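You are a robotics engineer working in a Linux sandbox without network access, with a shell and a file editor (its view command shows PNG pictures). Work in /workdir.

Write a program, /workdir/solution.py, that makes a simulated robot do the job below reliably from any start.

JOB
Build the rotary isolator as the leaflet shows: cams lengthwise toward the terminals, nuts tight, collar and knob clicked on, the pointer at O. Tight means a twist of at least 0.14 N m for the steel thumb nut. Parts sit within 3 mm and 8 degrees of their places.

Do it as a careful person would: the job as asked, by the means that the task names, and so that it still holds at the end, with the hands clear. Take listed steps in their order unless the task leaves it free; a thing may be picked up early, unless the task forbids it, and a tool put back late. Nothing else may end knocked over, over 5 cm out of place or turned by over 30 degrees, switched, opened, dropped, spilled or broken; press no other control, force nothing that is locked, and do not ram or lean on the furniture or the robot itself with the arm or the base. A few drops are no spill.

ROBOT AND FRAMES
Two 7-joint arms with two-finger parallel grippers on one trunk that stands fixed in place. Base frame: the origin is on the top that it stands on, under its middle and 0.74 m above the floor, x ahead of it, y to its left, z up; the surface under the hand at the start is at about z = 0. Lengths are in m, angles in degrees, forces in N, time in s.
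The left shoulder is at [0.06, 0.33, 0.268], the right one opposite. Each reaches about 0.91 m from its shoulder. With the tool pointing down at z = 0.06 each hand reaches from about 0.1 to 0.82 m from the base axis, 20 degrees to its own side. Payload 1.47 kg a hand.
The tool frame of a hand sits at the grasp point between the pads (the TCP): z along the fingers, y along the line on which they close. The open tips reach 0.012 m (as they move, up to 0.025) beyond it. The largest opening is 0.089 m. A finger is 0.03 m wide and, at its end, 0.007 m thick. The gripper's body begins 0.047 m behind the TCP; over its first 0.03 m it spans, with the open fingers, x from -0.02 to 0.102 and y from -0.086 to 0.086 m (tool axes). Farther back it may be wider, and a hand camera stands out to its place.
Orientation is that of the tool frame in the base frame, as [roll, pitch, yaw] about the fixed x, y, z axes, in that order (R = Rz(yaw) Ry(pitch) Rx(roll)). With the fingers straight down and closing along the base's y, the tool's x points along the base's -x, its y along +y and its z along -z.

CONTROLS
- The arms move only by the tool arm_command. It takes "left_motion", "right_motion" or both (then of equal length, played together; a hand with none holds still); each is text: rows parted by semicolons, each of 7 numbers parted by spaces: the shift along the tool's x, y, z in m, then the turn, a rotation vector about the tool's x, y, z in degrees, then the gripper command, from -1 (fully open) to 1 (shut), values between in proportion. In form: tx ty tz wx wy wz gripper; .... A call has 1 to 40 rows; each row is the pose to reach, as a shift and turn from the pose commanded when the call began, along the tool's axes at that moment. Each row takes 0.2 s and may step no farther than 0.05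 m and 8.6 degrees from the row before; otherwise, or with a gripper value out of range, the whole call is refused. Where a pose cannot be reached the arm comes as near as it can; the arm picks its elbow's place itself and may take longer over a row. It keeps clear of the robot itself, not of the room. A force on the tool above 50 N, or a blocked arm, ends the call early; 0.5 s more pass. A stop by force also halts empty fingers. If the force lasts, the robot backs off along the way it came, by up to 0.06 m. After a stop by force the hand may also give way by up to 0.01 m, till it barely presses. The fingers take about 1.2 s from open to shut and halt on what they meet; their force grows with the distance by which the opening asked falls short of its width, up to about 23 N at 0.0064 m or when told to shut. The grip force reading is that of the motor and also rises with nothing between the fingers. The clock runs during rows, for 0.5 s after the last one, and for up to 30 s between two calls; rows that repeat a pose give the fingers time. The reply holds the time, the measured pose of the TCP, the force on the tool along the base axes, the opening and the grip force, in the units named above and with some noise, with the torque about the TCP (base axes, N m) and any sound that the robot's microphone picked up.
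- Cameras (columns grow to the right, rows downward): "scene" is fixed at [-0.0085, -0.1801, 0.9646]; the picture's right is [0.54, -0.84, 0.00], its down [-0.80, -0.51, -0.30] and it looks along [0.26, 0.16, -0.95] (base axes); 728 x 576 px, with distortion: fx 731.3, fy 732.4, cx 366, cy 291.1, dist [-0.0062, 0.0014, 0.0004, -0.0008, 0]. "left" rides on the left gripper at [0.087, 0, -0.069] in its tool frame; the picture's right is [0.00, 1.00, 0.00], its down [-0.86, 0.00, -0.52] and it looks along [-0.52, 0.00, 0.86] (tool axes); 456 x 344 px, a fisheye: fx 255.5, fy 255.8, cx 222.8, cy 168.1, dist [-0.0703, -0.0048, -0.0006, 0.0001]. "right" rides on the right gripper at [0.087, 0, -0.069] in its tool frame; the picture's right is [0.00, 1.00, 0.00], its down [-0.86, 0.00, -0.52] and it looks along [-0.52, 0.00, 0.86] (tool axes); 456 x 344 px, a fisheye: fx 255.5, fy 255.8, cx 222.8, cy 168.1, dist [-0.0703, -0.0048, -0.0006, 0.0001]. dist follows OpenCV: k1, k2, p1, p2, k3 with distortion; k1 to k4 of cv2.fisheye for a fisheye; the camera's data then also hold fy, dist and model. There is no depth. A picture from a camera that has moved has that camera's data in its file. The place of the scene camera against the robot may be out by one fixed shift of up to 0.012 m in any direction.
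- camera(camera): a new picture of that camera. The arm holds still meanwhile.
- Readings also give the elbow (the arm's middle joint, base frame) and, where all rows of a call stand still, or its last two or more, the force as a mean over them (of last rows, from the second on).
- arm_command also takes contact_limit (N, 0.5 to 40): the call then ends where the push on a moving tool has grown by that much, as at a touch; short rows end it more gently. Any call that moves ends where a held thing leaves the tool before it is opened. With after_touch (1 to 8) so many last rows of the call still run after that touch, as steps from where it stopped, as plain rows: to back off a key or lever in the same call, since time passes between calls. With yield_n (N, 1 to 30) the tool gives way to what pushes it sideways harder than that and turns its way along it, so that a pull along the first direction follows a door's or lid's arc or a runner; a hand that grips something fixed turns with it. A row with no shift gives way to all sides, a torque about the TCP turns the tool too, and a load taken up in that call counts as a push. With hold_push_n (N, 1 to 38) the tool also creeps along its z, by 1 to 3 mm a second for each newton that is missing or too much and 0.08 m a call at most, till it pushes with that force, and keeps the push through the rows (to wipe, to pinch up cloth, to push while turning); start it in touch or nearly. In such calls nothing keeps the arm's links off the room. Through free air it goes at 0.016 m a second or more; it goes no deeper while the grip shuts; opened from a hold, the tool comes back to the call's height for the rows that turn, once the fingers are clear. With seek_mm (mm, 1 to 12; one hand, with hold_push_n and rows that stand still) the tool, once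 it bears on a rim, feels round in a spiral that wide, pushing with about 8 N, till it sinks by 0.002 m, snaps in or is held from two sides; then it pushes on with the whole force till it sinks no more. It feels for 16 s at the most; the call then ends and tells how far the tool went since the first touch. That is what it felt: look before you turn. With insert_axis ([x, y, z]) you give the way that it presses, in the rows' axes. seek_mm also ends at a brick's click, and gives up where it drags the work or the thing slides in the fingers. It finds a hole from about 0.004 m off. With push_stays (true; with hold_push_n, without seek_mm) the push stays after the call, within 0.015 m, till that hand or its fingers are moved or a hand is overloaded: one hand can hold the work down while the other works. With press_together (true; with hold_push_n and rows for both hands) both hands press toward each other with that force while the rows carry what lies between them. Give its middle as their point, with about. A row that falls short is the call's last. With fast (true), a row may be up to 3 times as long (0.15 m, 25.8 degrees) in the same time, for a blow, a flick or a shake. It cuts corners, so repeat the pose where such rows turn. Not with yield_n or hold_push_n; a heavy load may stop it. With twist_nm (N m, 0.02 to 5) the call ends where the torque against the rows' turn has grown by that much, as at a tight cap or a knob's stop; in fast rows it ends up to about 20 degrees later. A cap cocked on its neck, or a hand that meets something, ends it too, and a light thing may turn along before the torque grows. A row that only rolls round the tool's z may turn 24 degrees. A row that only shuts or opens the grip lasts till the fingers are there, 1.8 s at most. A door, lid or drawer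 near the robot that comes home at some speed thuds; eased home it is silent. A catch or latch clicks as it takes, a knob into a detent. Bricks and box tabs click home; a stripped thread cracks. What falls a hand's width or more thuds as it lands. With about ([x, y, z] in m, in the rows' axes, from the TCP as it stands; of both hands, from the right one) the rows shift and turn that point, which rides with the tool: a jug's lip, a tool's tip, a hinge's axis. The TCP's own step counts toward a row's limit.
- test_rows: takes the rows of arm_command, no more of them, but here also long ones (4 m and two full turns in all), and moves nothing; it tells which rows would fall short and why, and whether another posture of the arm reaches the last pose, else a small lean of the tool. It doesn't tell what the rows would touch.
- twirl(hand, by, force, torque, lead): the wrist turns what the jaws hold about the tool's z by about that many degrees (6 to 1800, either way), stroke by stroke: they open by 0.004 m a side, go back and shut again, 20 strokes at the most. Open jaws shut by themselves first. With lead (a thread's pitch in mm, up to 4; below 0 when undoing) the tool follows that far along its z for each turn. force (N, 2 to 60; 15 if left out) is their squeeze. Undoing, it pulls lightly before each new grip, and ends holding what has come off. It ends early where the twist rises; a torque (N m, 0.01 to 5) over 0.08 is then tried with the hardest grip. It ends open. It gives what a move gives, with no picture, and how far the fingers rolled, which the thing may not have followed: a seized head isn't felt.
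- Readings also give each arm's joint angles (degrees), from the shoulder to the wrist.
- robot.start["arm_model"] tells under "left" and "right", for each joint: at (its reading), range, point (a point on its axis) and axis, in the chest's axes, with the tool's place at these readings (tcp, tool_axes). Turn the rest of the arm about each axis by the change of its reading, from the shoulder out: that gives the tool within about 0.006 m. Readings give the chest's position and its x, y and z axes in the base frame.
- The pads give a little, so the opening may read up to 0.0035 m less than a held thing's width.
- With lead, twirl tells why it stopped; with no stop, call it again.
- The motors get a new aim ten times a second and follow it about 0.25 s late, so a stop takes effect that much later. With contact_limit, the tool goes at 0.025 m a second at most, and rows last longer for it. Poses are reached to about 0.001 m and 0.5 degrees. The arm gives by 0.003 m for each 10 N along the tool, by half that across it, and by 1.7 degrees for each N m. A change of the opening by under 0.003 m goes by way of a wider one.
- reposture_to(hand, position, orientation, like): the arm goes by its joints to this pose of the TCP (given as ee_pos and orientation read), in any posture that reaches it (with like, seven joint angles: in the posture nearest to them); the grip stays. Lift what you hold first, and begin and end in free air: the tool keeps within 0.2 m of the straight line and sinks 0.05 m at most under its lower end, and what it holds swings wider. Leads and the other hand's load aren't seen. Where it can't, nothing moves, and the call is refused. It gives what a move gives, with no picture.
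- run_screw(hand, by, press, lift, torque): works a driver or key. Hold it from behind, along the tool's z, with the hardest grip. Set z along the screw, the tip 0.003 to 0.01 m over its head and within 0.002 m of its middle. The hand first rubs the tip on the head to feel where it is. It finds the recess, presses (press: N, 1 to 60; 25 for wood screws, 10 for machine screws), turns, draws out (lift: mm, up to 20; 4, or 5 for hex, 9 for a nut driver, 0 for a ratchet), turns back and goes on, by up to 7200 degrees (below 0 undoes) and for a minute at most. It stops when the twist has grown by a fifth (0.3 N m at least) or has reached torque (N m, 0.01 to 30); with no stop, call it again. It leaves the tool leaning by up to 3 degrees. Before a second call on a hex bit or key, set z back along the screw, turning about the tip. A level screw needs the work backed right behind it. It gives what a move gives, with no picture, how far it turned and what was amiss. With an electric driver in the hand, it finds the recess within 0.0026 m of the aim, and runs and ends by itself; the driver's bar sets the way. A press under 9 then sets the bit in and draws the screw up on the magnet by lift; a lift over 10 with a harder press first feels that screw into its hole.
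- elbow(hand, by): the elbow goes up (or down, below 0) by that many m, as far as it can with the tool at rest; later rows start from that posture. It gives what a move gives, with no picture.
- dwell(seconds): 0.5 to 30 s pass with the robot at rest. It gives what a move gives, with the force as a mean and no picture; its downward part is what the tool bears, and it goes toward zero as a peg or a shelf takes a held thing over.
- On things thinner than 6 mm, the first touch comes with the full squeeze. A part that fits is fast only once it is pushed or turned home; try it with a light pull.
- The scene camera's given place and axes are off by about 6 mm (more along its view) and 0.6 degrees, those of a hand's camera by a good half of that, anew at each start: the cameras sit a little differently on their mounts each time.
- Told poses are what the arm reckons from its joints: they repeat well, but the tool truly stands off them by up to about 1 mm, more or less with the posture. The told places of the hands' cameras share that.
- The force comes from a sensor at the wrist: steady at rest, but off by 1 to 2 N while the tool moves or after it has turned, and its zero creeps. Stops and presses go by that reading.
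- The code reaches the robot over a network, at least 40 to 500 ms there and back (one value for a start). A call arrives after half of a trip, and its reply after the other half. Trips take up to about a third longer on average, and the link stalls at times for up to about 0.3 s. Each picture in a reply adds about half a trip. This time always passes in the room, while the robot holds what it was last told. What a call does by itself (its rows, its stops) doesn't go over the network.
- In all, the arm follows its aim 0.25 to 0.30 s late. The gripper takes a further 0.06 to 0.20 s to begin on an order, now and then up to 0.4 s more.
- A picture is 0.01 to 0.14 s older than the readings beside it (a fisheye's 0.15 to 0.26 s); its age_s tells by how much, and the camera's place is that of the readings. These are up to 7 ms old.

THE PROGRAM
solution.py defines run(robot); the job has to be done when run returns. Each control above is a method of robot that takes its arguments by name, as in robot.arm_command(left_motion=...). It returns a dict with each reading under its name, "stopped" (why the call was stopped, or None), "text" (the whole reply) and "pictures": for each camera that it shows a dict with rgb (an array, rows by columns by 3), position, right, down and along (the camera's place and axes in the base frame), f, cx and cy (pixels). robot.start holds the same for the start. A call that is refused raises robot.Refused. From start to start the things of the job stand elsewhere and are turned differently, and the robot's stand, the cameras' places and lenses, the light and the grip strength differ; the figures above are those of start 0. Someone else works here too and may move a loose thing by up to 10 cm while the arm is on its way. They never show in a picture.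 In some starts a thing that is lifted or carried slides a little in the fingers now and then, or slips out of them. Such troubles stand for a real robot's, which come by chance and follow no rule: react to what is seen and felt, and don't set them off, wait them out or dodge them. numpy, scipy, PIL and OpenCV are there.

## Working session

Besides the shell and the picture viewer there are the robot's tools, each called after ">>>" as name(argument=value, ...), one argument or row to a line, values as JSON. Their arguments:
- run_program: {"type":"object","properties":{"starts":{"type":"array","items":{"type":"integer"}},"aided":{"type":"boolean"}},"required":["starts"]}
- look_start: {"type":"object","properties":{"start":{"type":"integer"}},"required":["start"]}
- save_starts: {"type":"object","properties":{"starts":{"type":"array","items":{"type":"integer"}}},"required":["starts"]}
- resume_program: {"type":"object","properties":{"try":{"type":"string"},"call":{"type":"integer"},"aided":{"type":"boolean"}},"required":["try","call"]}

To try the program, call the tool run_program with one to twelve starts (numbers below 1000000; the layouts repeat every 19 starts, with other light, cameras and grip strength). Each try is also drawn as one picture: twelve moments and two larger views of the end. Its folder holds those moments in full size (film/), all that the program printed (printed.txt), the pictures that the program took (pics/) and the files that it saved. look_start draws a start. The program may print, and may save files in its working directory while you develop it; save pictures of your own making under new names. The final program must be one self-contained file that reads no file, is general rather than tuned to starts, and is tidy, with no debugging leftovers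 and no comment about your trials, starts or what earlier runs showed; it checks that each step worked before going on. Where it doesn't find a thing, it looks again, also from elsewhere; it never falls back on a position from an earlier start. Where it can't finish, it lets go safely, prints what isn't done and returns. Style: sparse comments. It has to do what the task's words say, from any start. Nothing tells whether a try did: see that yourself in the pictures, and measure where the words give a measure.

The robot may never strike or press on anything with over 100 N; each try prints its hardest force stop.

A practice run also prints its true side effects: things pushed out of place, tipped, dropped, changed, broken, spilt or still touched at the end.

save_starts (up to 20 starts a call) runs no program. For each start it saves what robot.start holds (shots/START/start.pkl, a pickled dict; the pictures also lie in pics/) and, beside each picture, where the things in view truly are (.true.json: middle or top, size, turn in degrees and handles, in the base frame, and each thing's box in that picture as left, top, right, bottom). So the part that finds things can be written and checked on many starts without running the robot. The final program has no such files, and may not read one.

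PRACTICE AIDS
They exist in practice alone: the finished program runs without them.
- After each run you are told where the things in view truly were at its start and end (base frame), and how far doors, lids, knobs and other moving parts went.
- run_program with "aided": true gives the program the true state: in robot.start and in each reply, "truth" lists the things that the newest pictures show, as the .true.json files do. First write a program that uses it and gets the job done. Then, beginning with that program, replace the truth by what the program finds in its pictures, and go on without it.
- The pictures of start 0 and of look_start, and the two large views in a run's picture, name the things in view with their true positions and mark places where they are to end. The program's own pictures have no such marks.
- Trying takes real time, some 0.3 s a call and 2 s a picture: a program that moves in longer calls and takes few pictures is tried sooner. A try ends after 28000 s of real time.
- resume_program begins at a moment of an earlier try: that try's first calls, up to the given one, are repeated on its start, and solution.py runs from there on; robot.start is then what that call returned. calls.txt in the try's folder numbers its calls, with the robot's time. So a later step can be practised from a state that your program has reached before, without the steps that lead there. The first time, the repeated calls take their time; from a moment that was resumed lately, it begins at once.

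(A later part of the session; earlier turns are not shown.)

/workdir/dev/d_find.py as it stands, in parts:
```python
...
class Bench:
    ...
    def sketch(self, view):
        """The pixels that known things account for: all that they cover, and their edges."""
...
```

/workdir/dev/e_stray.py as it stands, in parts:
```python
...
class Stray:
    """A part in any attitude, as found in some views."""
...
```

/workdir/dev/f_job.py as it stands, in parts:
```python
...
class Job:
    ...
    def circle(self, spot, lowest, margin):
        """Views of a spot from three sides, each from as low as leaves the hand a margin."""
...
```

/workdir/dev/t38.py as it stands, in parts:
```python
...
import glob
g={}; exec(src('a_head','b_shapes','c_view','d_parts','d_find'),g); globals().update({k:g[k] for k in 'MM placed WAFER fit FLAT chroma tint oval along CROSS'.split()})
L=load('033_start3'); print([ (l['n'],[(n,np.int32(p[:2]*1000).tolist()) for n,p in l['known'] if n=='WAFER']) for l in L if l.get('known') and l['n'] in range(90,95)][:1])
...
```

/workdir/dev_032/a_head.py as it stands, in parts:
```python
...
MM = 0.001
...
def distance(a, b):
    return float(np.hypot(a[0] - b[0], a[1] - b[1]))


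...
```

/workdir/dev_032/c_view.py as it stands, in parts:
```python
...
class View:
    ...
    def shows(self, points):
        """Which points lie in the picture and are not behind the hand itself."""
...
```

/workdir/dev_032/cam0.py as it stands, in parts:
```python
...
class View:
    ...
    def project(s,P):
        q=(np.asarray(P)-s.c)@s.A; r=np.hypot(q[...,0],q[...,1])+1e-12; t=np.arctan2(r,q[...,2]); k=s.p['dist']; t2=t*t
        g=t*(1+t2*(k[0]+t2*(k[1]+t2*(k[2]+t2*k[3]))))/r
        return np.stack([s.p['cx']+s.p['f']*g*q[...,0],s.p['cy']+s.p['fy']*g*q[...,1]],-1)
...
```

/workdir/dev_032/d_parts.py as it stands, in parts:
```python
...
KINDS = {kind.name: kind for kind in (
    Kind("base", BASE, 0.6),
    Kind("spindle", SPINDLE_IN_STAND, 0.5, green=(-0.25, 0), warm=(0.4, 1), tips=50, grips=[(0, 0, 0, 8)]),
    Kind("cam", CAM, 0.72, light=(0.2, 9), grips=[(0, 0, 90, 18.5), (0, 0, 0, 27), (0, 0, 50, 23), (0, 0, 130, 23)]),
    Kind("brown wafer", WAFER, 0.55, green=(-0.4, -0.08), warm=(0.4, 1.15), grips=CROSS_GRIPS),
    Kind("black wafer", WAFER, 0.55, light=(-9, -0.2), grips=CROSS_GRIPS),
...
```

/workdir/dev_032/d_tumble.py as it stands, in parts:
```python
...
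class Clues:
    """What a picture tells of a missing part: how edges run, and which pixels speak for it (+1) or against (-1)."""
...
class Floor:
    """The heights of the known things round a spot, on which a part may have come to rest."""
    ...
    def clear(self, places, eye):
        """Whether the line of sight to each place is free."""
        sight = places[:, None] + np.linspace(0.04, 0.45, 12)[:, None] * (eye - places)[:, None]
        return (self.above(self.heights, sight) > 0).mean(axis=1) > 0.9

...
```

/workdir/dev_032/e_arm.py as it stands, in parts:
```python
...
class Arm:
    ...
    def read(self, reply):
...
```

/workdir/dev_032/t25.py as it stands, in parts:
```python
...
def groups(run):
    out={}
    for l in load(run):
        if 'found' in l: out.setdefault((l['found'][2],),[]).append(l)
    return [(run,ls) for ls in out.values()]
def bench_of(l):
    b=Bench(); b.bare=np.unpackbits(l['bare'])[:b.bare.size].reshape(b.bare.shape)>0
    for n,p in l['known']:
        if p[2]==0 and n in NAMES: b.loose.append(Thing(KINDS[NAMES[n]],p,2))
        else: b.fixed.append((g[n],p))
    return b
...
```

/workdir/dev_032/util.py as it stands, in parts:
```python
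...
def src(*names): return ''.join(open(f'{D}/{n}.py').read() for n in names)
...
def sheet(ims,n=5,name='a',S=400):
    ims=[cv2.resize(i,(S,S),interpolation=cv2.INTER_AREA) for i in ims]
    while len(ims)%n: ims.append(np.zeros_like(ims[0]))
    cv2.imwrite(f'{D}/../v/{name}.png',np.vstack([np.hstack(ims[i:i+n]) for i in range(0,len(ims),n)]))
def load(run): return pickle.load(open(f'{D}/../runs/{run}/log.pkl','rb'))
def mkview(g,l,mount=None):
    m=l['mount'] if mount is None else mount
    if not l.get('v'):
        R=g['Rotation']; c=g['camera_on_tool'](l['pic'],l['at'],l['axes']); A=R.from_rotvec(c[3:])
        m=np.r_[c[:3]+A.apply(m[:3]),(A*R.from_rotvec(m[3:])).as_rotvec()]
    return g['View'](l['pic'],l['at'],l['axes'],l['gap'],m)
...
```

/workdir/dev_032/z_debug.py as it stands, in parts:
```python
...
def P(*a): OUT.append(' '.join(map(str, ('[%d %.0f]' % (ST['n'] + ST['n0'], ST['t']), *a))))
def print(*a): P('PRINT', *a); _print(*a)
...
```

>>> run_program(
  starts=[51,52,53,54],
  aided=true,
)

```text
start 51: the program ran to its end; ended at 1047 s after 596 calls; force stops 0; side effects: none; picture: runs/034_start51/film.png
truly, at the start (base frame, m): square spindle middle [0.365, -0.045, 0.046], turned -90.0 degrees; brown contact wafer middle [0.444, 0.351, 0.007], turned 168.0 degrees; white cam middle [0.149, -0.084, 0.007], turned 19.0 degrees; black contact wafer middle [0.026, 0.217, 0.007], turned -47.0 degrees; white cam middle [0.132, -0.018, 0.007], turned -174.0 degrees; grey contact wafer middle [0.275, 0.286, 0.007], turned -82.0 degrees; white cam middle [0.215, -0.235, 0.007], turned -134.0 degrees; top plate middle [0.401, 0.047, 0.004], turned 81.0 degrees; brass bush middle [0.143, 0.095, 0.008], turned -95.0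 degrees; steel thumb nut middle [0.25, -0.075, 0.007], turned -135.0 degrees; steel thumb nut middle [0.271, -0.162, 0.007], turned 19.0 degrees; orange collar middle [0.374, -0.16, 0.011], turned -72.0 degrees; red pointer knob middle [0.425, -0.306, 0.016], turned -170.0 degrees; leaflet middle [0.557, 0.029, 0.133], turned -87.0 degrees; red lead middle [0.292, -0.33, 0.003]; yellow lead middle [0.292, -0.428, 0.003]
truly, at the end (base frame, m): square spindle middle [0.275, 0.07, 0.05], turned -90.0 degrees; brown contact wafer middle [0.275, 0.07, 0.027], turned 90.0 degrees; black contact wafer middle [0.275, 0.07, 0.041], turned 90.0 degrees; grey contact wafer middle [0.275, 0.07, 0.055], turned -90.0 degrees; top plate middle [0.275, 0.07, 0.066], turned 90.0 degrees; brass bush middle [0.275, 0.069, 0.071], turned -111.0 degrees; steel thumb nut middle [0.25, -0.075, 0.007], turned -135.0 degrees; steel thumb nut middle [0.275, 0.032, 0.083], turned 71.0 degrees; orange collar middle [0.374, -0.16, 0.011], turned -72.0 degrees; red pointer knob middle [0.425, -0.306, 0.016], turned -170.0 degrees; yellow lead middle [0.292, -0.428, 0.003]; yellow plug middle [0.173, -0.404, 0.006], turned -90.0 degrees; red lead middle [0.292, -0.33, 0.003]; yellow plug middle [0.173, -0.452, 0.006], turned -90.0 degrees; red plug middle [0.173, -0.354, 0.006], turned -90.0 degrees; red plug middle [0.173, -0.306, 0.006], turned -90.0 degrees
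truly, parts that move: detent hub turns from 0 (shut) to 90 (open) degrees: 0 at the start, 0 to 0 on the way, -0 at the end
Trying again: the nut slipped out of the fingers.
Stopped: too many looks. Not done: nut, nut, collar, knob.

start 52: the program ran to its end; ended at 1199 s after 678 calls; force stops 0; side effects: none; picture: runs/034_start52/film.png
truly, at the start (base frame, m): square spindle middle [0.415, -0.095, 0.046], turned -90.0 degrees; brown contact wafer middle [0.319, 0.221, 0.007], turned 93.0 degrees; white cam middle [0.209, -0.103, 0.007], turned 29.0 degrees; black contact wafer middle [0.156, 0.15, 0.007], turned -56.0 degrees; white cam middle [0.362, -0.103, 0.007], turned 43.0 degrees; grey contact wafer middle [0.199, 0.038, 0.007], turned -174.0 degrees; white cam middle [0.098, -0.116, 0.007], turned 140.0 degrees; top plate middle [0.424, -0.019, 0.004], turned -92.0 degrees; brass bush middle [0.253, 0.151, 0.008], turned 102.0 degrees; steel thumb nut middle [0.269, -0.083, 0.007], turned -27.0 degrees; steel thumb nut middle [0.295, -0.29, 0.007], turned -47.0 degrees; orange collar middle [0.413, -0.18, 0.011], turned -58.0 degrees; red pointer knob middle [0.422, -0.312, 0.016], turned 164.0 degrees; red lead middle [0.342, -0.38, 0.003]; detent hub middle [0.325, 0.02, 0.012], turned to 0.0 degrees (shut 0.0, open 90.0); red plug middle [0.223, -0.356, 0.006], turned -90.0 degrees
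truly, at the end (base frame, m): brown contact wafer middle [0.325, 0.02, 0.027], turned 90.0 degrees; black contact wafer middle [0.325, 0.02, 0.041], turned 90.0 degrees; grey contact wafer middle [0.325, 0.02, 0.055], turned -90.0 degrees; top plate middle [0.325, 0.02, 0.066], turned 90.0 degrees; brass bush middle [0.326, 0.019, 0.071], turned 84.0 degrees; steel thumb nut middle [0.269, -0.083, 0.007], turned -27.0 degrees; orange collar middle [0.413, -0.18, 0.011], turned -58.0 degrees; red pointer knob middle [0.422, -0.312, 0.016], turned 164.0 degrees; red plug middle [0.223, -0.404, 0.006], turned -90.0 degrees; yellow plug middle [0.223, -0.454, 0.006], turned -90.0 degrees; red plug middle [0.223, -0.356, 0.006], turned -90.0 degrees; red lead middle [0.342, -0.38, 0.003]; yellow plug middle [0.223, -0.502, 0.006], turned -90.0 degrees; yellow lead middle [0.342, -0.478, 0.003]; red scrap tray middle [0.14, 0.68, 0.015], turned -90.0 degrees; wiring chart middle [0.559, -0.69, 0.133], turned -90.0 degrees
truly, parts that move: detent hub turns from 0 (shut) to 90 (open) degrees: 0 at the start, 0 to 0 on the way, 0 at the end
Trying again: the nut slipped out of the fingers.
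Stopped: too many looks. Not done: nut, nut, collar, knob.

start 53: the program ran to its end; ended at 1246 s after 580 calls; force stops 0; side effects: none; picture: runs/034_start53/film.png
truly, at the start (base frame, m): square spindle middle [0.315, -0.145, 0.046], turned -90.0 degrees; brown contact wafer middle [0.398, 0.232, 0.007], turned 90.0 degrees; white cam middle [0.157, 0.001, 0.007], turned -118.0 degrees; black contact wafer middle [0.092, 0.133, 0.007], turned 36.0 degrees; white cam middle [0.093, -0.066, 0.007], turned 92.0 degrees; grey contact wafer middle [0.238, 0.121, 0.007], turned 111.0 degrees; white cam middle [0.117, -0.159, 0.007], turned 159.0 degrees; top plate middle [0.328, 0.076, 0.004], turned -90.0 degrees; brass bush middle [0.372, -0.087, 0.008], turned -95.0 degrees; steel thumb nut middle [0.2, -0.121, 0.007], turned 10.0 degrees; steel thumb nut middle [0.179, -0.225, 0.007], turned 17.0 degrees; orange collar middle [0.35, -0.214, 0.011], turned -93.0 degrees; red pointer knob middle [0.273, -0.352, 0.016], turned 118.0 degrees; leaflet middle [0.515, -0.128, 0.133], turned -87.0 degrees; detent hub middle [0.225, -0.03, 0.012], turned to 0.0 degrees (shut 0.0, open 90.0); red lead middle [0.242, -0.43, 0.003]
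truly, at the end (base frame, m): square spindle middle [0.225, -0.03, 0.05], turned -90.0 degrees; brown contact wafer middle [0.225, -0.03, 0.027], turned 90.0 degrees; black contact wafer middle [0.225, -0.03, 0.041], turned 90.0 degrees; grey contact wafer middle [0.225, -0.029, 0.055], turned 90.0 degrees; top plate middle [0.225, -0.03, 0.066], turned -90.0 degrees; brass bush middle [0.225, -0.03, 0.071], turned -155.0 degrees; steel thumb nut middle [0.2, -0.121, 0.007], turned 10.0 degrees; steel thumb nut middle [0.231, -0.057, 0.081], turned 155.0 degrees; orange collar middle [0.35, -0.214, 0.011], turned -93.0 degrees; red pointer knob middle [0.273, -0.352, 0.016], turned 118.0 degrees; red lead middle [0.242, -0.43, 0.003]; yellow lead middle [0.242, -0.528, 0.003]; red plug middle [0.123, -0.406, 0.006], turned -90.0 degrees; red plug middle [0.123, -0.454, 0.006], turned -90.0 degrees; yellow plug middle [0.123, -0.504, 0.006], turned -90.0 degrees; yellow plug middle [0.123, -0.552, 0.006], turned -90.0 degrees
truly, parts that move: detent hub turns from 0 (shut) to 90 (open) degrees: 0 at the start, 0 to 0 on the way, 0 at the end
Trying again: the nut slipped out of the fingers.
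Stopped: the nut was not found. Not done: nut, nut, collar, knob.

start 54: the program ran to its end; ended at 1007 s after 592 calls; force stops 1, the hardest at 50 N; side effects: none; picture: runs/034_start54/film.png
truly, at the start (base frame, m): square spindle middle [0.415, 0.005, 0.046], turned -90.0 degrees; brown contact wafer middle [0.501, 0.351, 0.007], turned 93.0 degrees; white cam middle [0.117, -0.019, 0.007], turned -39.0 degrees; black contact wafer middle [0.188, 0.269, 0.007], turned -178.0 degrees; white cam middle [0.181, -0.026, 0.007], turned -25.0 degrees; grey contact wafer middle [0.402, 0.279, 0.007], turned -90.0 degrees; white cam middle [0.27, -0.095, 0.007], turned -111.0 degrees; top plate middle [0.44, 0.125, 0.004], turned -148.0 degrees; brass bush middle [0.202, 0.167, 0.008], turned 52.0 degrees; steel thumb nut middle [0.336, -0.007, 0.007], turned -112.0 degrees; steel thumb nut middle [0.242, 0.016, 0.007], turned -95.0 degrees; orange collar middle [0.425, -0.079, 0.011], turned -80.0 degrees; red pointer knob middle [0.463, -0.223, 0.016], turned 82.0 degrees; detent hub middle [0.325, 0.12, 0.012], turned to 0.0 degrees (shut 0.0, open 90.0); red lead middle [0.342, -0.28, 0.003]; leaflet middle [0.614, 0.068, 0.133], turned -91.0 degrees
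truly, at the end (base frame, m): square spindle middle [0.325, 0.12, 0.05], turned -90.0 degrees; brown contact wafer middle [0.325, 0.12, 0.027], turned -90.0 degrees; black contact wafer middle [0.325, 0.12, 0.041], turned 90.0 degrees; grey contact wafer middle [0.325, 0.12, 0.055], turned -90.0 degrees; top plate middle [0.325, 0.12, 0.066], turned -90.0 degrees; brass bush middle [0.325, 0.12, 0.071], turned 37.0 degrees; steel thumb nut middle [0.336, -0.007, 0.007], turned -112.0 degrees; steel thumb nut middle [0.304, 0.103, 0.077], turned -138.0 degrees; orange collar middle [0.425, -0.079, 0.011], turned -80.0 degrees; red pointer knob middle [0.463, -0.223, 0.016], turned 82.0 degrees; yellow plug middle [0.223, -0.402, 0.006], turned -90.0 degrees; yellow plug middle [0.223, -0.354, 0.006], turned -90.0 degrees; yellow lead middle [0.342, -0.378, 0.003]; red plug middle [0.223, -0.304, 0.006], turned -90.0 degrees; red lead middle [0.342, -0.28, 0.003]; red plug middle [0.223, -0.256, 0.006], turned -90.0 degrees
truly, parts that move: detent hub turns from 0 (shut) to 90 (open) degrees: 0 at the start, 0 to 0 on the way, 0 at the end
Trying again: the cam slipped out of the fingers.
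Trying again: the nut slipped out of the fingers.
Trying again: the right hand was stopped on its way.
Stopped: too many looks. Not done: nut, nut, collar, knob.
```

```bash
cd /workdir/runs; for s in 51 52 53 54; do echo == $s; sed -n '/step 9/,$p' 034_start$s/out.txt | grep -E "PRINT|FAILED|HALTED|REFUSED|INSPECT|STRAY|SEIZE|SET ON|AT REST|DOUBT|FALL|end;|AFTER|passed its" | cut -c1-200 | head -12; done; grep -B3 -A2 "passed its" 034_start54/out.txt | cut -c1-260
```

```text
== 51
[300 471] FALL nut
[302 474] PRINT Trying again: the nut slipped out of the fingers.
[318 503] INSPECT nut [ 548.5 -192.    10. ] spread 22 -> None truth d [-298.5  117.    -3. ] tilt 0
[334 530] INSPECT nut [276.1  32.9 101. ] spread 45 -> [312.9  74.1  11.9] tilt 91 match 0.49 score 0.49 mat 0 views 3 z [134, 115, 105] truth d [-37.9 -42.1  71.1] tilt 0
[348 560] INSPECT nut [312.9  74.1  11.9] spread 10 -> [310.4  74.8  13.8] tilt 101 match 0.40 score 0.40 mat 0 views 3 z [130, 131, 131] truth d [-35.4 -42.8  69.2] tilt 0
[349 560] STRAY PLAN left cost 12.0 [329.   75.   30.6] [ 0.6 25. ] wrist 44 w 22 o 31 NUT
[354 578] SEIZE False gap 0.0307 None J [-47.9 -13.3  77.3 117.8  23.8  89.   21.4]
[376 613] INSPECT nut [247.9 -13.3  10. ] spread 22 -> [252.9   7.2  11. ] tilt 68 match 0.10 score 0.10 mat 0 views 3 z [121, 71, 61] truth d [22.1 24.8 72. ] tilt 0
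[393 642] INSPECT nut [310.4  74.8  13.8] spread 45 -> [274.7  31.8  83.4] tilt 3 match 0.35 score 0.35 mat 0 views 3 z [135, 134, 135] truth d [ 0.3  0.2 -0.4] tilt 0
[407 670] INSPECT nut [274.7  31.8  83.4] spread 10 -> [274.7  32.   83.6] tilt 3 match 0.24 score 0.24 mat 0 views 3 z [131, 121, 101] truth d [ 0.3 -0.  -0.6] tilt 0
[421 696] INSPECT nut [275.8  69.9   0. ] spread 75 -> [312.9  63.9  12.8] tilt 91 match 0.45 score 0.45 mat 0 views 3 z [124, 125, 114] truth d [-37.9 -31.9  70.2] tilt 0
[435 732] INSPECT nut [312.9  63.9  12.8] spread 10 -> [309.9  77.3  13.1] tilt 78 match 0.40 score 0.40 mat 0 views 3 z [130, 131, 131] truth d [-34.9 -45.3  69.9] tilt 0
== 52
[353 545] FALL nut
[355 548] PRINT Trying again: the nut slipped out of the fingers.
[380 585] INSPECT nut [326.  -17.7 115.1] spread 45 -> [326.  -17.8  83.5] tilt 4 match 0.36 score 0.36 mat 0 views 3 z [114, 124, 104] truth d [-1.  -0.2 -0.5] tilt 0
[394 614] INSPECT nut [326.  -17.8  83.5] spread 10 -> [325.4 -18.   83.6] tilt 3 match 0.41 score 0.41 mat 0 views 3 z [121, 120, 111] truth d [-0.4 -0.  -0.6] tilt 0
[395 614] STRAY PLAN right cost 1.7 [325.4 -18.  102.7] [113.9   0. ] wrist 64 w 22 o 37 NUT
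[401 634] SEIZE False gap 0.0376 None J [ 16.3 -13.2  31.1 128.5   7.6  63.1 -70.5]
[426 672] INSPECT nut [325.4 -18.   83.6] spread 45 -> [325.6 -17.8  83.8] tilt 6 match 0.36 score 0.36 mat 0 views 3 z [114, 125, 104] truth d [-0.6 -0.2 -0.8] tilt 0
[440 703] INSPECT nut [325.6 -17.8  83.8] spread 10 -> [325.3 -17.6  83.9] tilt 6 match 0.42 score 0.42 mat 0 views 3 z [121, 121, 110] truth d [-0.3 -0.4 -0.9] tilt 0
[441 703] STRAY PLAN right cost 1.6 [325.3 -17.6 103. ] [-70.4   0. ] wrist -120 w 22 o 37 NUT
[447 723] SEIZE False gap 0.0373 None J [ 13.6 -13.7  33.6 128.6   8.4  63.1 113.1]
[472 762] INSPECT nut [325.3 -17.6  83.9] spread 45 -> [325.7 -18.1  83.6] tilt 2 match 0.39 score 0.39 mat 0 views 3 z [115, 125, 104] truth d [-0.7  0.1 -0.6] tilt 0
[486 792] INSPECT nut [325.7 -18.1  83.6] spread 10 -> [325.3 -18.   84. ] tilt 0 match 0.41 score 0.41 mat 0 views 3 z [120, 120, 111] truth d [-0.3  0.  -1. ] tilt 0
== 53
[311 611] SET ON MAT [ 338.5 -290.3   30.1] [52.2 11.9] wrist 44
[328 643] FALL nut
[330 646] PRINT Trying again: the nut slipped out of the fingers.
[348 684] INSPECT nut [441.1  86.6  10. ] spread 22 -> [438.4  80.7  11.5] tilt 94 match 0.28 score -0.19 mat 1 views 3 z [231, 231, 231] truth d [-207.4 -137.7   69.5] tilt 90
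[366 727] INSPECT nut [224.5 -66.  102.1] spread 45 -> [190.7 -31.   13.9] tilt 99 match 0.21 score 0.21 mat 0 views 3 z [114, 125, 105] truth d [ 40.3 -26.   67.1] tilt 90
[380 762] INSPECT nut [190.7 -31.   13.9] spread 10 -> [192.8 -25.3  15.3] tilt 109 match 0.20 score 0.20 mat 0 views 3 z [120, 130, 131] truth d [ 38.2 -31.7  65.7] tilt 90
[394 794] INSPECT nut [224.8 -29.7   0. ] spread 75 -> [186.8 -28.7  13. ] tilt 82 match 0.32 score 0.32 mat 0 views 3 z [124, 125, 115] truth d [ 44.2 -28.3  68. ] tilt 90
[408 834] INSPECT nut [186.8 -28.7  13. ] spread 10 -> [193.7 -21.5  12.4] tilt 110 match 0.21 score 0.21 mat 0 views 3 z [121, 131, 130] truth d [ 37.3 -35.5  68.6] tilt 90
[442 905] INSPECT nut [616.4  -6.7  10. ] spread 22 -> None truth d [-385.4  -50.3   71. ] tilt 90
[449 920] INSPECT nut [611.7  44.7  10. ] spread 22 -> None truth d [-380.7 -101.7   71. ] tilt 90
[473 969] INSPECT nut [613.9  13.   10. ] spread 22 -> None truth d [-382.9  -70.    71. ] tilt 90
[508 1039] INSPECT nut [ 272.7 -352.4    0. ] spread 32 -> [ 272.9 -339.    20.3] tilt 112 match 0.16 score 0.16 mat 0 views 3 z [71, 72, 71] truth d [-72.9 218.  -13.3] tilt 0
== 54
[304 474] FALL nut
[306 477] PRINT Trying again: the nut slipped out of the fingers.
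[317 492] INSPECT nut [557.1 289.7  10. ] spread 22 -> [546.  262.9  13. ] tilt 114 match 0.26 score -0.46 mat 1 views 2 z [231, 141] truth d [-242.  -159.9   64. ] tilt 180
[325 508] INSPECT nut [546.  262.9  13. ] spread 10 -> [538.3 274.7  12. ] tilt 82 match 0.38 score 0.00 mat 1 views 2 z [210, 230] truth d [-234.3 -171.7   65. ] tilt 180
[347 545] INSPECT nut [323.2  83.7 113. ] spread 45 -> [304.4 103.2  78.5] tilt 176 match 0.52 score 0.52 mat 0 views 3 z [135, 115, 105] truth d [-0.4 -0.2 -1.5] tilt 180
[361 573] INSPECT nut [304.4 103.2  78.5] spread 10 -> [304.  102.9  77.6] tilt 174 match 0.25 score 0.25 mat 0 views 3 z [131, 121, 120] truth d [-0.   0.1 -0.6] tilt 180
[375 598] INSPECT nut [325.9 120.1   0. ] spread 75 -> [304.2 103.2  77.8] tilt 178 match 0.46 score 0.46 mat 0 views 3 z [125, 125, 114] truth d [-0.2 -0.2 -0.8] tilt 180
[389 632] INSPECT nut [304.2 103.2  77.8] spread 10 -> [304.  102.9  77.9] tilt 177 match 0.29 score 0.29 mat 0 views 3 z [131, 120, 121] truth d [-0.   0.1 -0.9] tilt 180
[460 747] INSPECT nut [ 193.  -497.5   10. ] spread 22 -> [ 199.7 -507.5   11.7] tilt 69 match 0.32 score -0.28 mat 1 views 3 z [91, 112, 111] truth d [136.3 500.5  -4.7] tilt 0
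[481 779] arm_c {} at [ 372.4 -538.5   72.7]  F [-0.8, 0.4, 2.6] gap 0.0887 J7 -113.3 Tz 0.0 | stopped in row 17 (right hand): the force on the tool passed its limit at 50 N (the readings are from aft
[481 779] HALTED ('the right hand was stopped on its way',)
[481 779] PRINT Trying again: the right hand was stopped on its way.
[463 757] SEARCH left (0.24, 0.46, 0.2, -60, 5)
[468 764] SEARCH right (0.33, 0.25, 0.24, -90, 5)
[472 769] SEARCH right (0.42, 0.3, 0.22, -160, 10)
[481 779] arm_c {} at [ 372.4 -538.5   72.7]  F [-0.8, 0.4, 2.6] gap 0.0887 J7 -113.3 Tz 0.0 | stopped in row 17 (right hand): the force on the tool passed its limit at 50 N (the readings are from after the stop); the commanded pose is now the measured one | s
[481 779] HALTED ('the right hand was stopped on its way',)
[481 779] PRINT Trying again: the right hand was stopped on its way.
```

```bash
cd /workdir/dev; export OMP_NUM_THREADS=1 OPENBLAS_NUM_THREADS=1; cat > t39.py <<'E'
from util import *
import sys
g={}; exec(src('a_head','b_shapes','c_view','d_parts','d_find'),g)
ims=[]
for run in sys.argv[1:]:
    L=[l for l in load(run) if l['step']>=9 and l['tag']=='inspect' and np.hypot(*(l['spot'][:2]-l['base'][:2]))<0.06][:4]
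    for l in L:
        v=mkview(g,l); c=v.project(l['base'][:3]+[0,0,0.075]); S=450; z=S/200
        M=np.array([[-z,0,S/2+z*c[0]],[0,-z,S/2+z*c[1]]])
        im=cv2.warpAffine(np.ascontiguousarray(l['pic']['rgb'][...,::-1]),M,(S,S),flags=cv2.INTER_CUBIC)
        cv2.putText(im,f"{run} {l['n']} {np.int32(l['at']*1000)}",(5,20),0,0.6,(0,255,255),2); ims.append(im)
    print(run,[(t['centre'],t['tilt']) for l in L[:1] for t in l['truth'] if 'nut' in t['name']])
sheet(ims,4,'a',420)
E
python3 t39.py 034_start51 034_start52 034_start53 034_start54
```

```text
034_start51 [([0.25, -0.075, 0.007], 0), ([0.275, 0.032, 0.083], 0)]
034_start52 [([0.269, -0.083, 0.007], 0), ([0.325, -0.018, 0.083], 0)]
034_start53 [([0.2, -0.121, 0.007], 0), ([0.231, -0.057, 0.081], 90)]
034_start54 [([0.336, -0.007, 0.007], 0), ([0.304, 0.103, 0.077], 180)]
```

View /workdir/v/a.png

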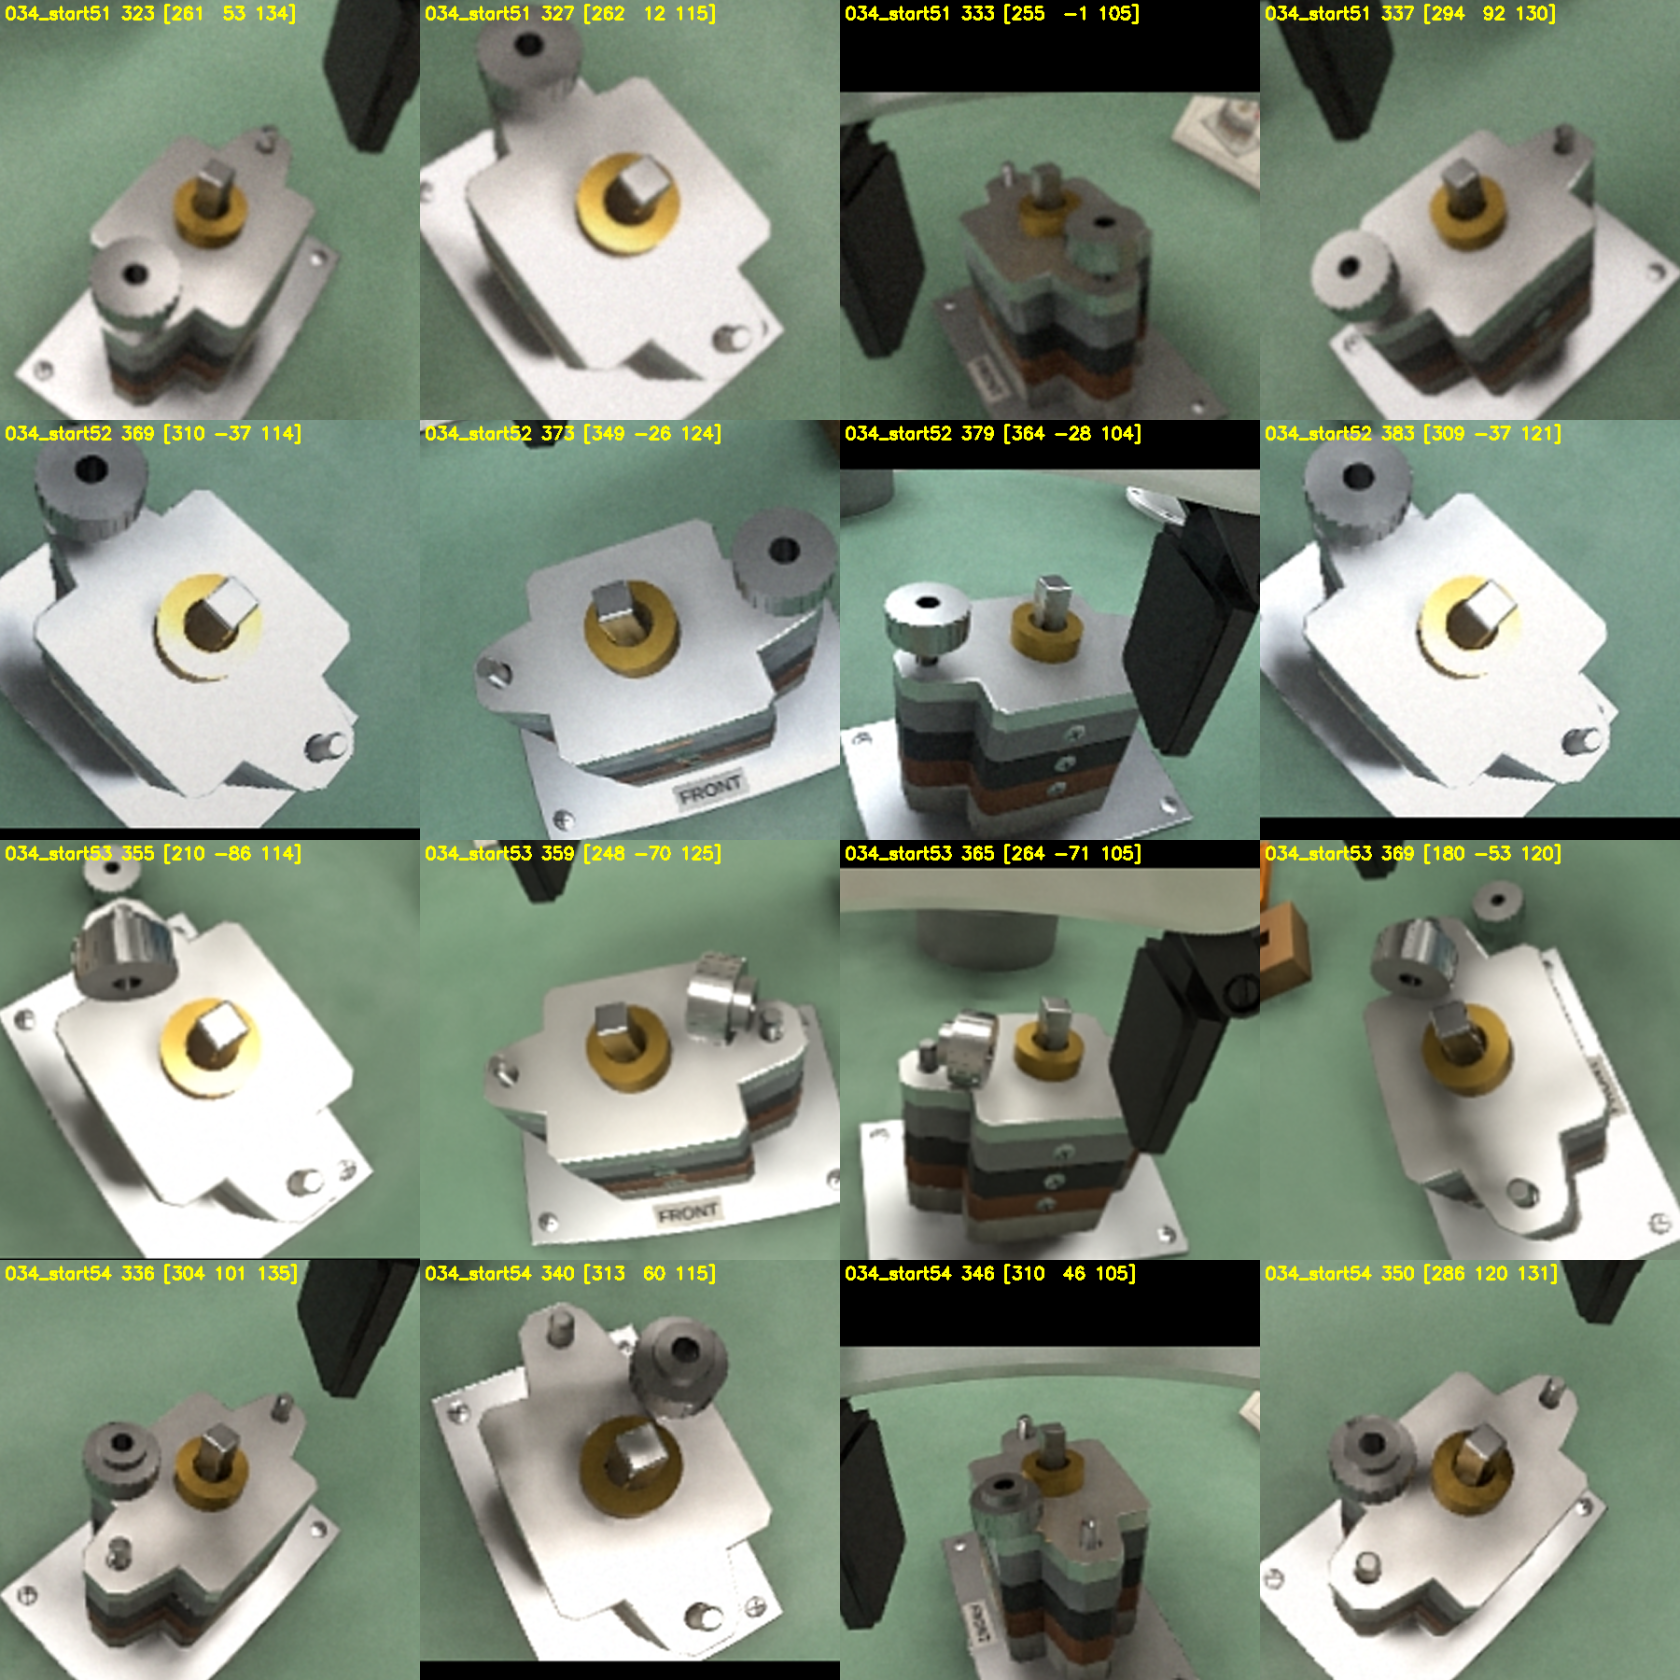

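```bash
cd /workdir/dev; export OMP_NUM_THREADS=1 OPENBLAS_NUM_THREADS=1; cat > t40.py <<'E'
from util import *
import sys,time,glob
g={}; exec(src('a_head','b_shapes','c_view','d_parts','d_find','d_tumble','e_arm','e_stray'),g); globals().update(g)
exec(open('t25.py').read().split("NAMES=")[1].join(["NAMES=",""]).split("def one")[0])
np.set_printoptions(suppress=True,precision=0,linewidth=200)
def cases(run):
    G=[ls for _,ls in groups(run) if ls[0]['base'] is not None and distance(ls[0]['spot'],ls[0]['base'])<0.06]
    out=[]
    for a,b in zip(G,G[1:]):
        if a[0]['spread']>0.04 and b[0]['spread']<0.02 and a[0]['step']==b[0]['step']: out.append((run,a,b))
    return out[:2]
def one(c):
    run,a,b=c; l=b[-1]; k=KINDS[l['name']]; bench=bench_of(l)
    T=[t for x in a+b for t in x['truth'] if k.name.split()[0] in t['name'] and k.name.split()[-1] in t['name']]
    res=[]
    for ls in (a,a+b):
        t0=time.time(); s=Stray(k,[mkview(g,x) for x in ls],bench,l['base'][:3],0.06)
        d=min([np.linalg.norm(s.middle-t['centre']) for t in T]+[9])
        res.append('%d views %.2f %s %s %.0fs'%(len(ls),s.score,'true ' if d<.004 else 'FALSE',(s.middle-l['base'][:3])*1000,time.time()-t0))
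    return '%s:%-4d %-11s | %s'%(run,l['n'],k.name,' | '.join(res))
if __name__=='__main__':
    from multiprocessing import Pool
    C=[c for r in sys.argv[1:] for c in cases(r)]
    with Pool(2) as P:
        for r in P.imap(one,C): print(r,flush=True)
E
time python3 t40.py 034_start5{1,2,3,4} 032_start4{7,8,9}
```

```text
034_start51:347  nut         | 3 views 0.52 FALSE [38. -3. 14.] 15s | 6 views 0.30 true  [  0. -38.  84.] 23s
034_start51:406  nut         | 3 views 0.38 true  [  0. -38.  83.] 17s | 6 views 0.30 true  [  0. -38.  84.] 23s
034_start52:393  nut         | 3 views 0.38 true  [  0. -38.  84.] 14s | 6 views 0.48 FALSE [-34.  -2.  14.] 23s
034_start52:439  nut         | 3 views 0.36 true  [  0. -38.  83.] 14s | 6 views 0.54 FALSE [-36.  -0.  12.] 23s
034_start53:379  nut         | 3 views 0.22 FALSE [-34.  -0.  14.] 13s | 6 views 0.15 true  [  6. -27.  82.] 25s
034_start53:407  nut         | 3 views 0.32 FALSE [-38.   1.  13.] 14s | 6 views 0.19 true  [  6. -28.  82.] 25s
034_start54:360  nut         | 3 views 0.53 true  [-21. -17.  78.] 13s | 6 views 0.33 true  [-21. -17.  78.] 25s
034_start54:388  nut         | 3 views 0.47 true  [-20. -17.  78.] 14s | 6 views 0.36 true  [-21. -17.  78.] 24s
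032_start47:431  grey wafer  | 3 views 0.51 true  [-4.  0. 81.] 16s | 6 views 0.52 true  [-4.  0. 80.] 24s
032_start48:384  top plate   | 3 views 0.38 true  [-5.  0. 80.] 15s | 6 views 0.43 true  [-6.  0. 79.] 24s
032_start48:412  top plate   | 3 views 0.38 true  [-5.  1. 79.] 14s | 6 views 0.44 true  [-6.  0. 79.] 25s
032_start49:617  collar      | 3 views 0.37 true  [-0. -0. 83.] 15s | 6 views 0.39 true  [ 0. -0. 83.] 25s
032_start49:656  collar      | 3 views 0.37 true  [-0. -0. 83.] 16s | 6 views 0.37 true  [-0. -0. 83.] 25s
real	4m31.911s
user	8m1.972s
sys	0m10.437s
```

```bash
cd /workdir/dev; export OMP_NUM_THREADS=1 OPENBLAS_NUM_THREADS=1; cat > t41.py <<'E'
from t40 import *
ims=[]
for run,k,off in (('034_start51',0,[38,-3,14]),('034_start52',0,[-34,-2,14])):
    _,a,b=cases(run)[k]; l=b[-1]; bench=bench_of(l); kind=KINDS[l['name']]; spot=l['base'][:3]+np.array(off)*MM
    fl=Floor(bench,spot)
    for x in a+b:
        v=mkview(g,x)
        if not (fl.clear(spot[None],v.eye)[0] and v.shows(spot)): continue
        c=v.project(spot); S=400; z=S/110; M=np.array([[-z,0,S/2+z*c[0]],[0,-z,S/2+z*c[1]]])
        im=np.ascontiguousarray(x['pic']['rgb'][...,::-1]); lines=bench.sketch(v)[1]
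        cl=Clues(v,kind,bench)
        e=np.uint8(np.clip(np.linalg.norm(cl.fine,axis=2)*255,0,255)); im2=np.dstack([lines*np.uint8(120),e,e])
        for i in (im,im2):
            i=cv2.warpAffine(i,M,(S,S),flags=cv2.INTER_CUBIC); cv2.circle(i,(S//2,S//2),int(z*255*0.011/np.linalg.norm(v.eye-spot)),(0,0,255),1); ims.append(i)
print(len(ims)); sheet(ims,4,'a',360)
E
python3 t41.py
```

```text
14
```

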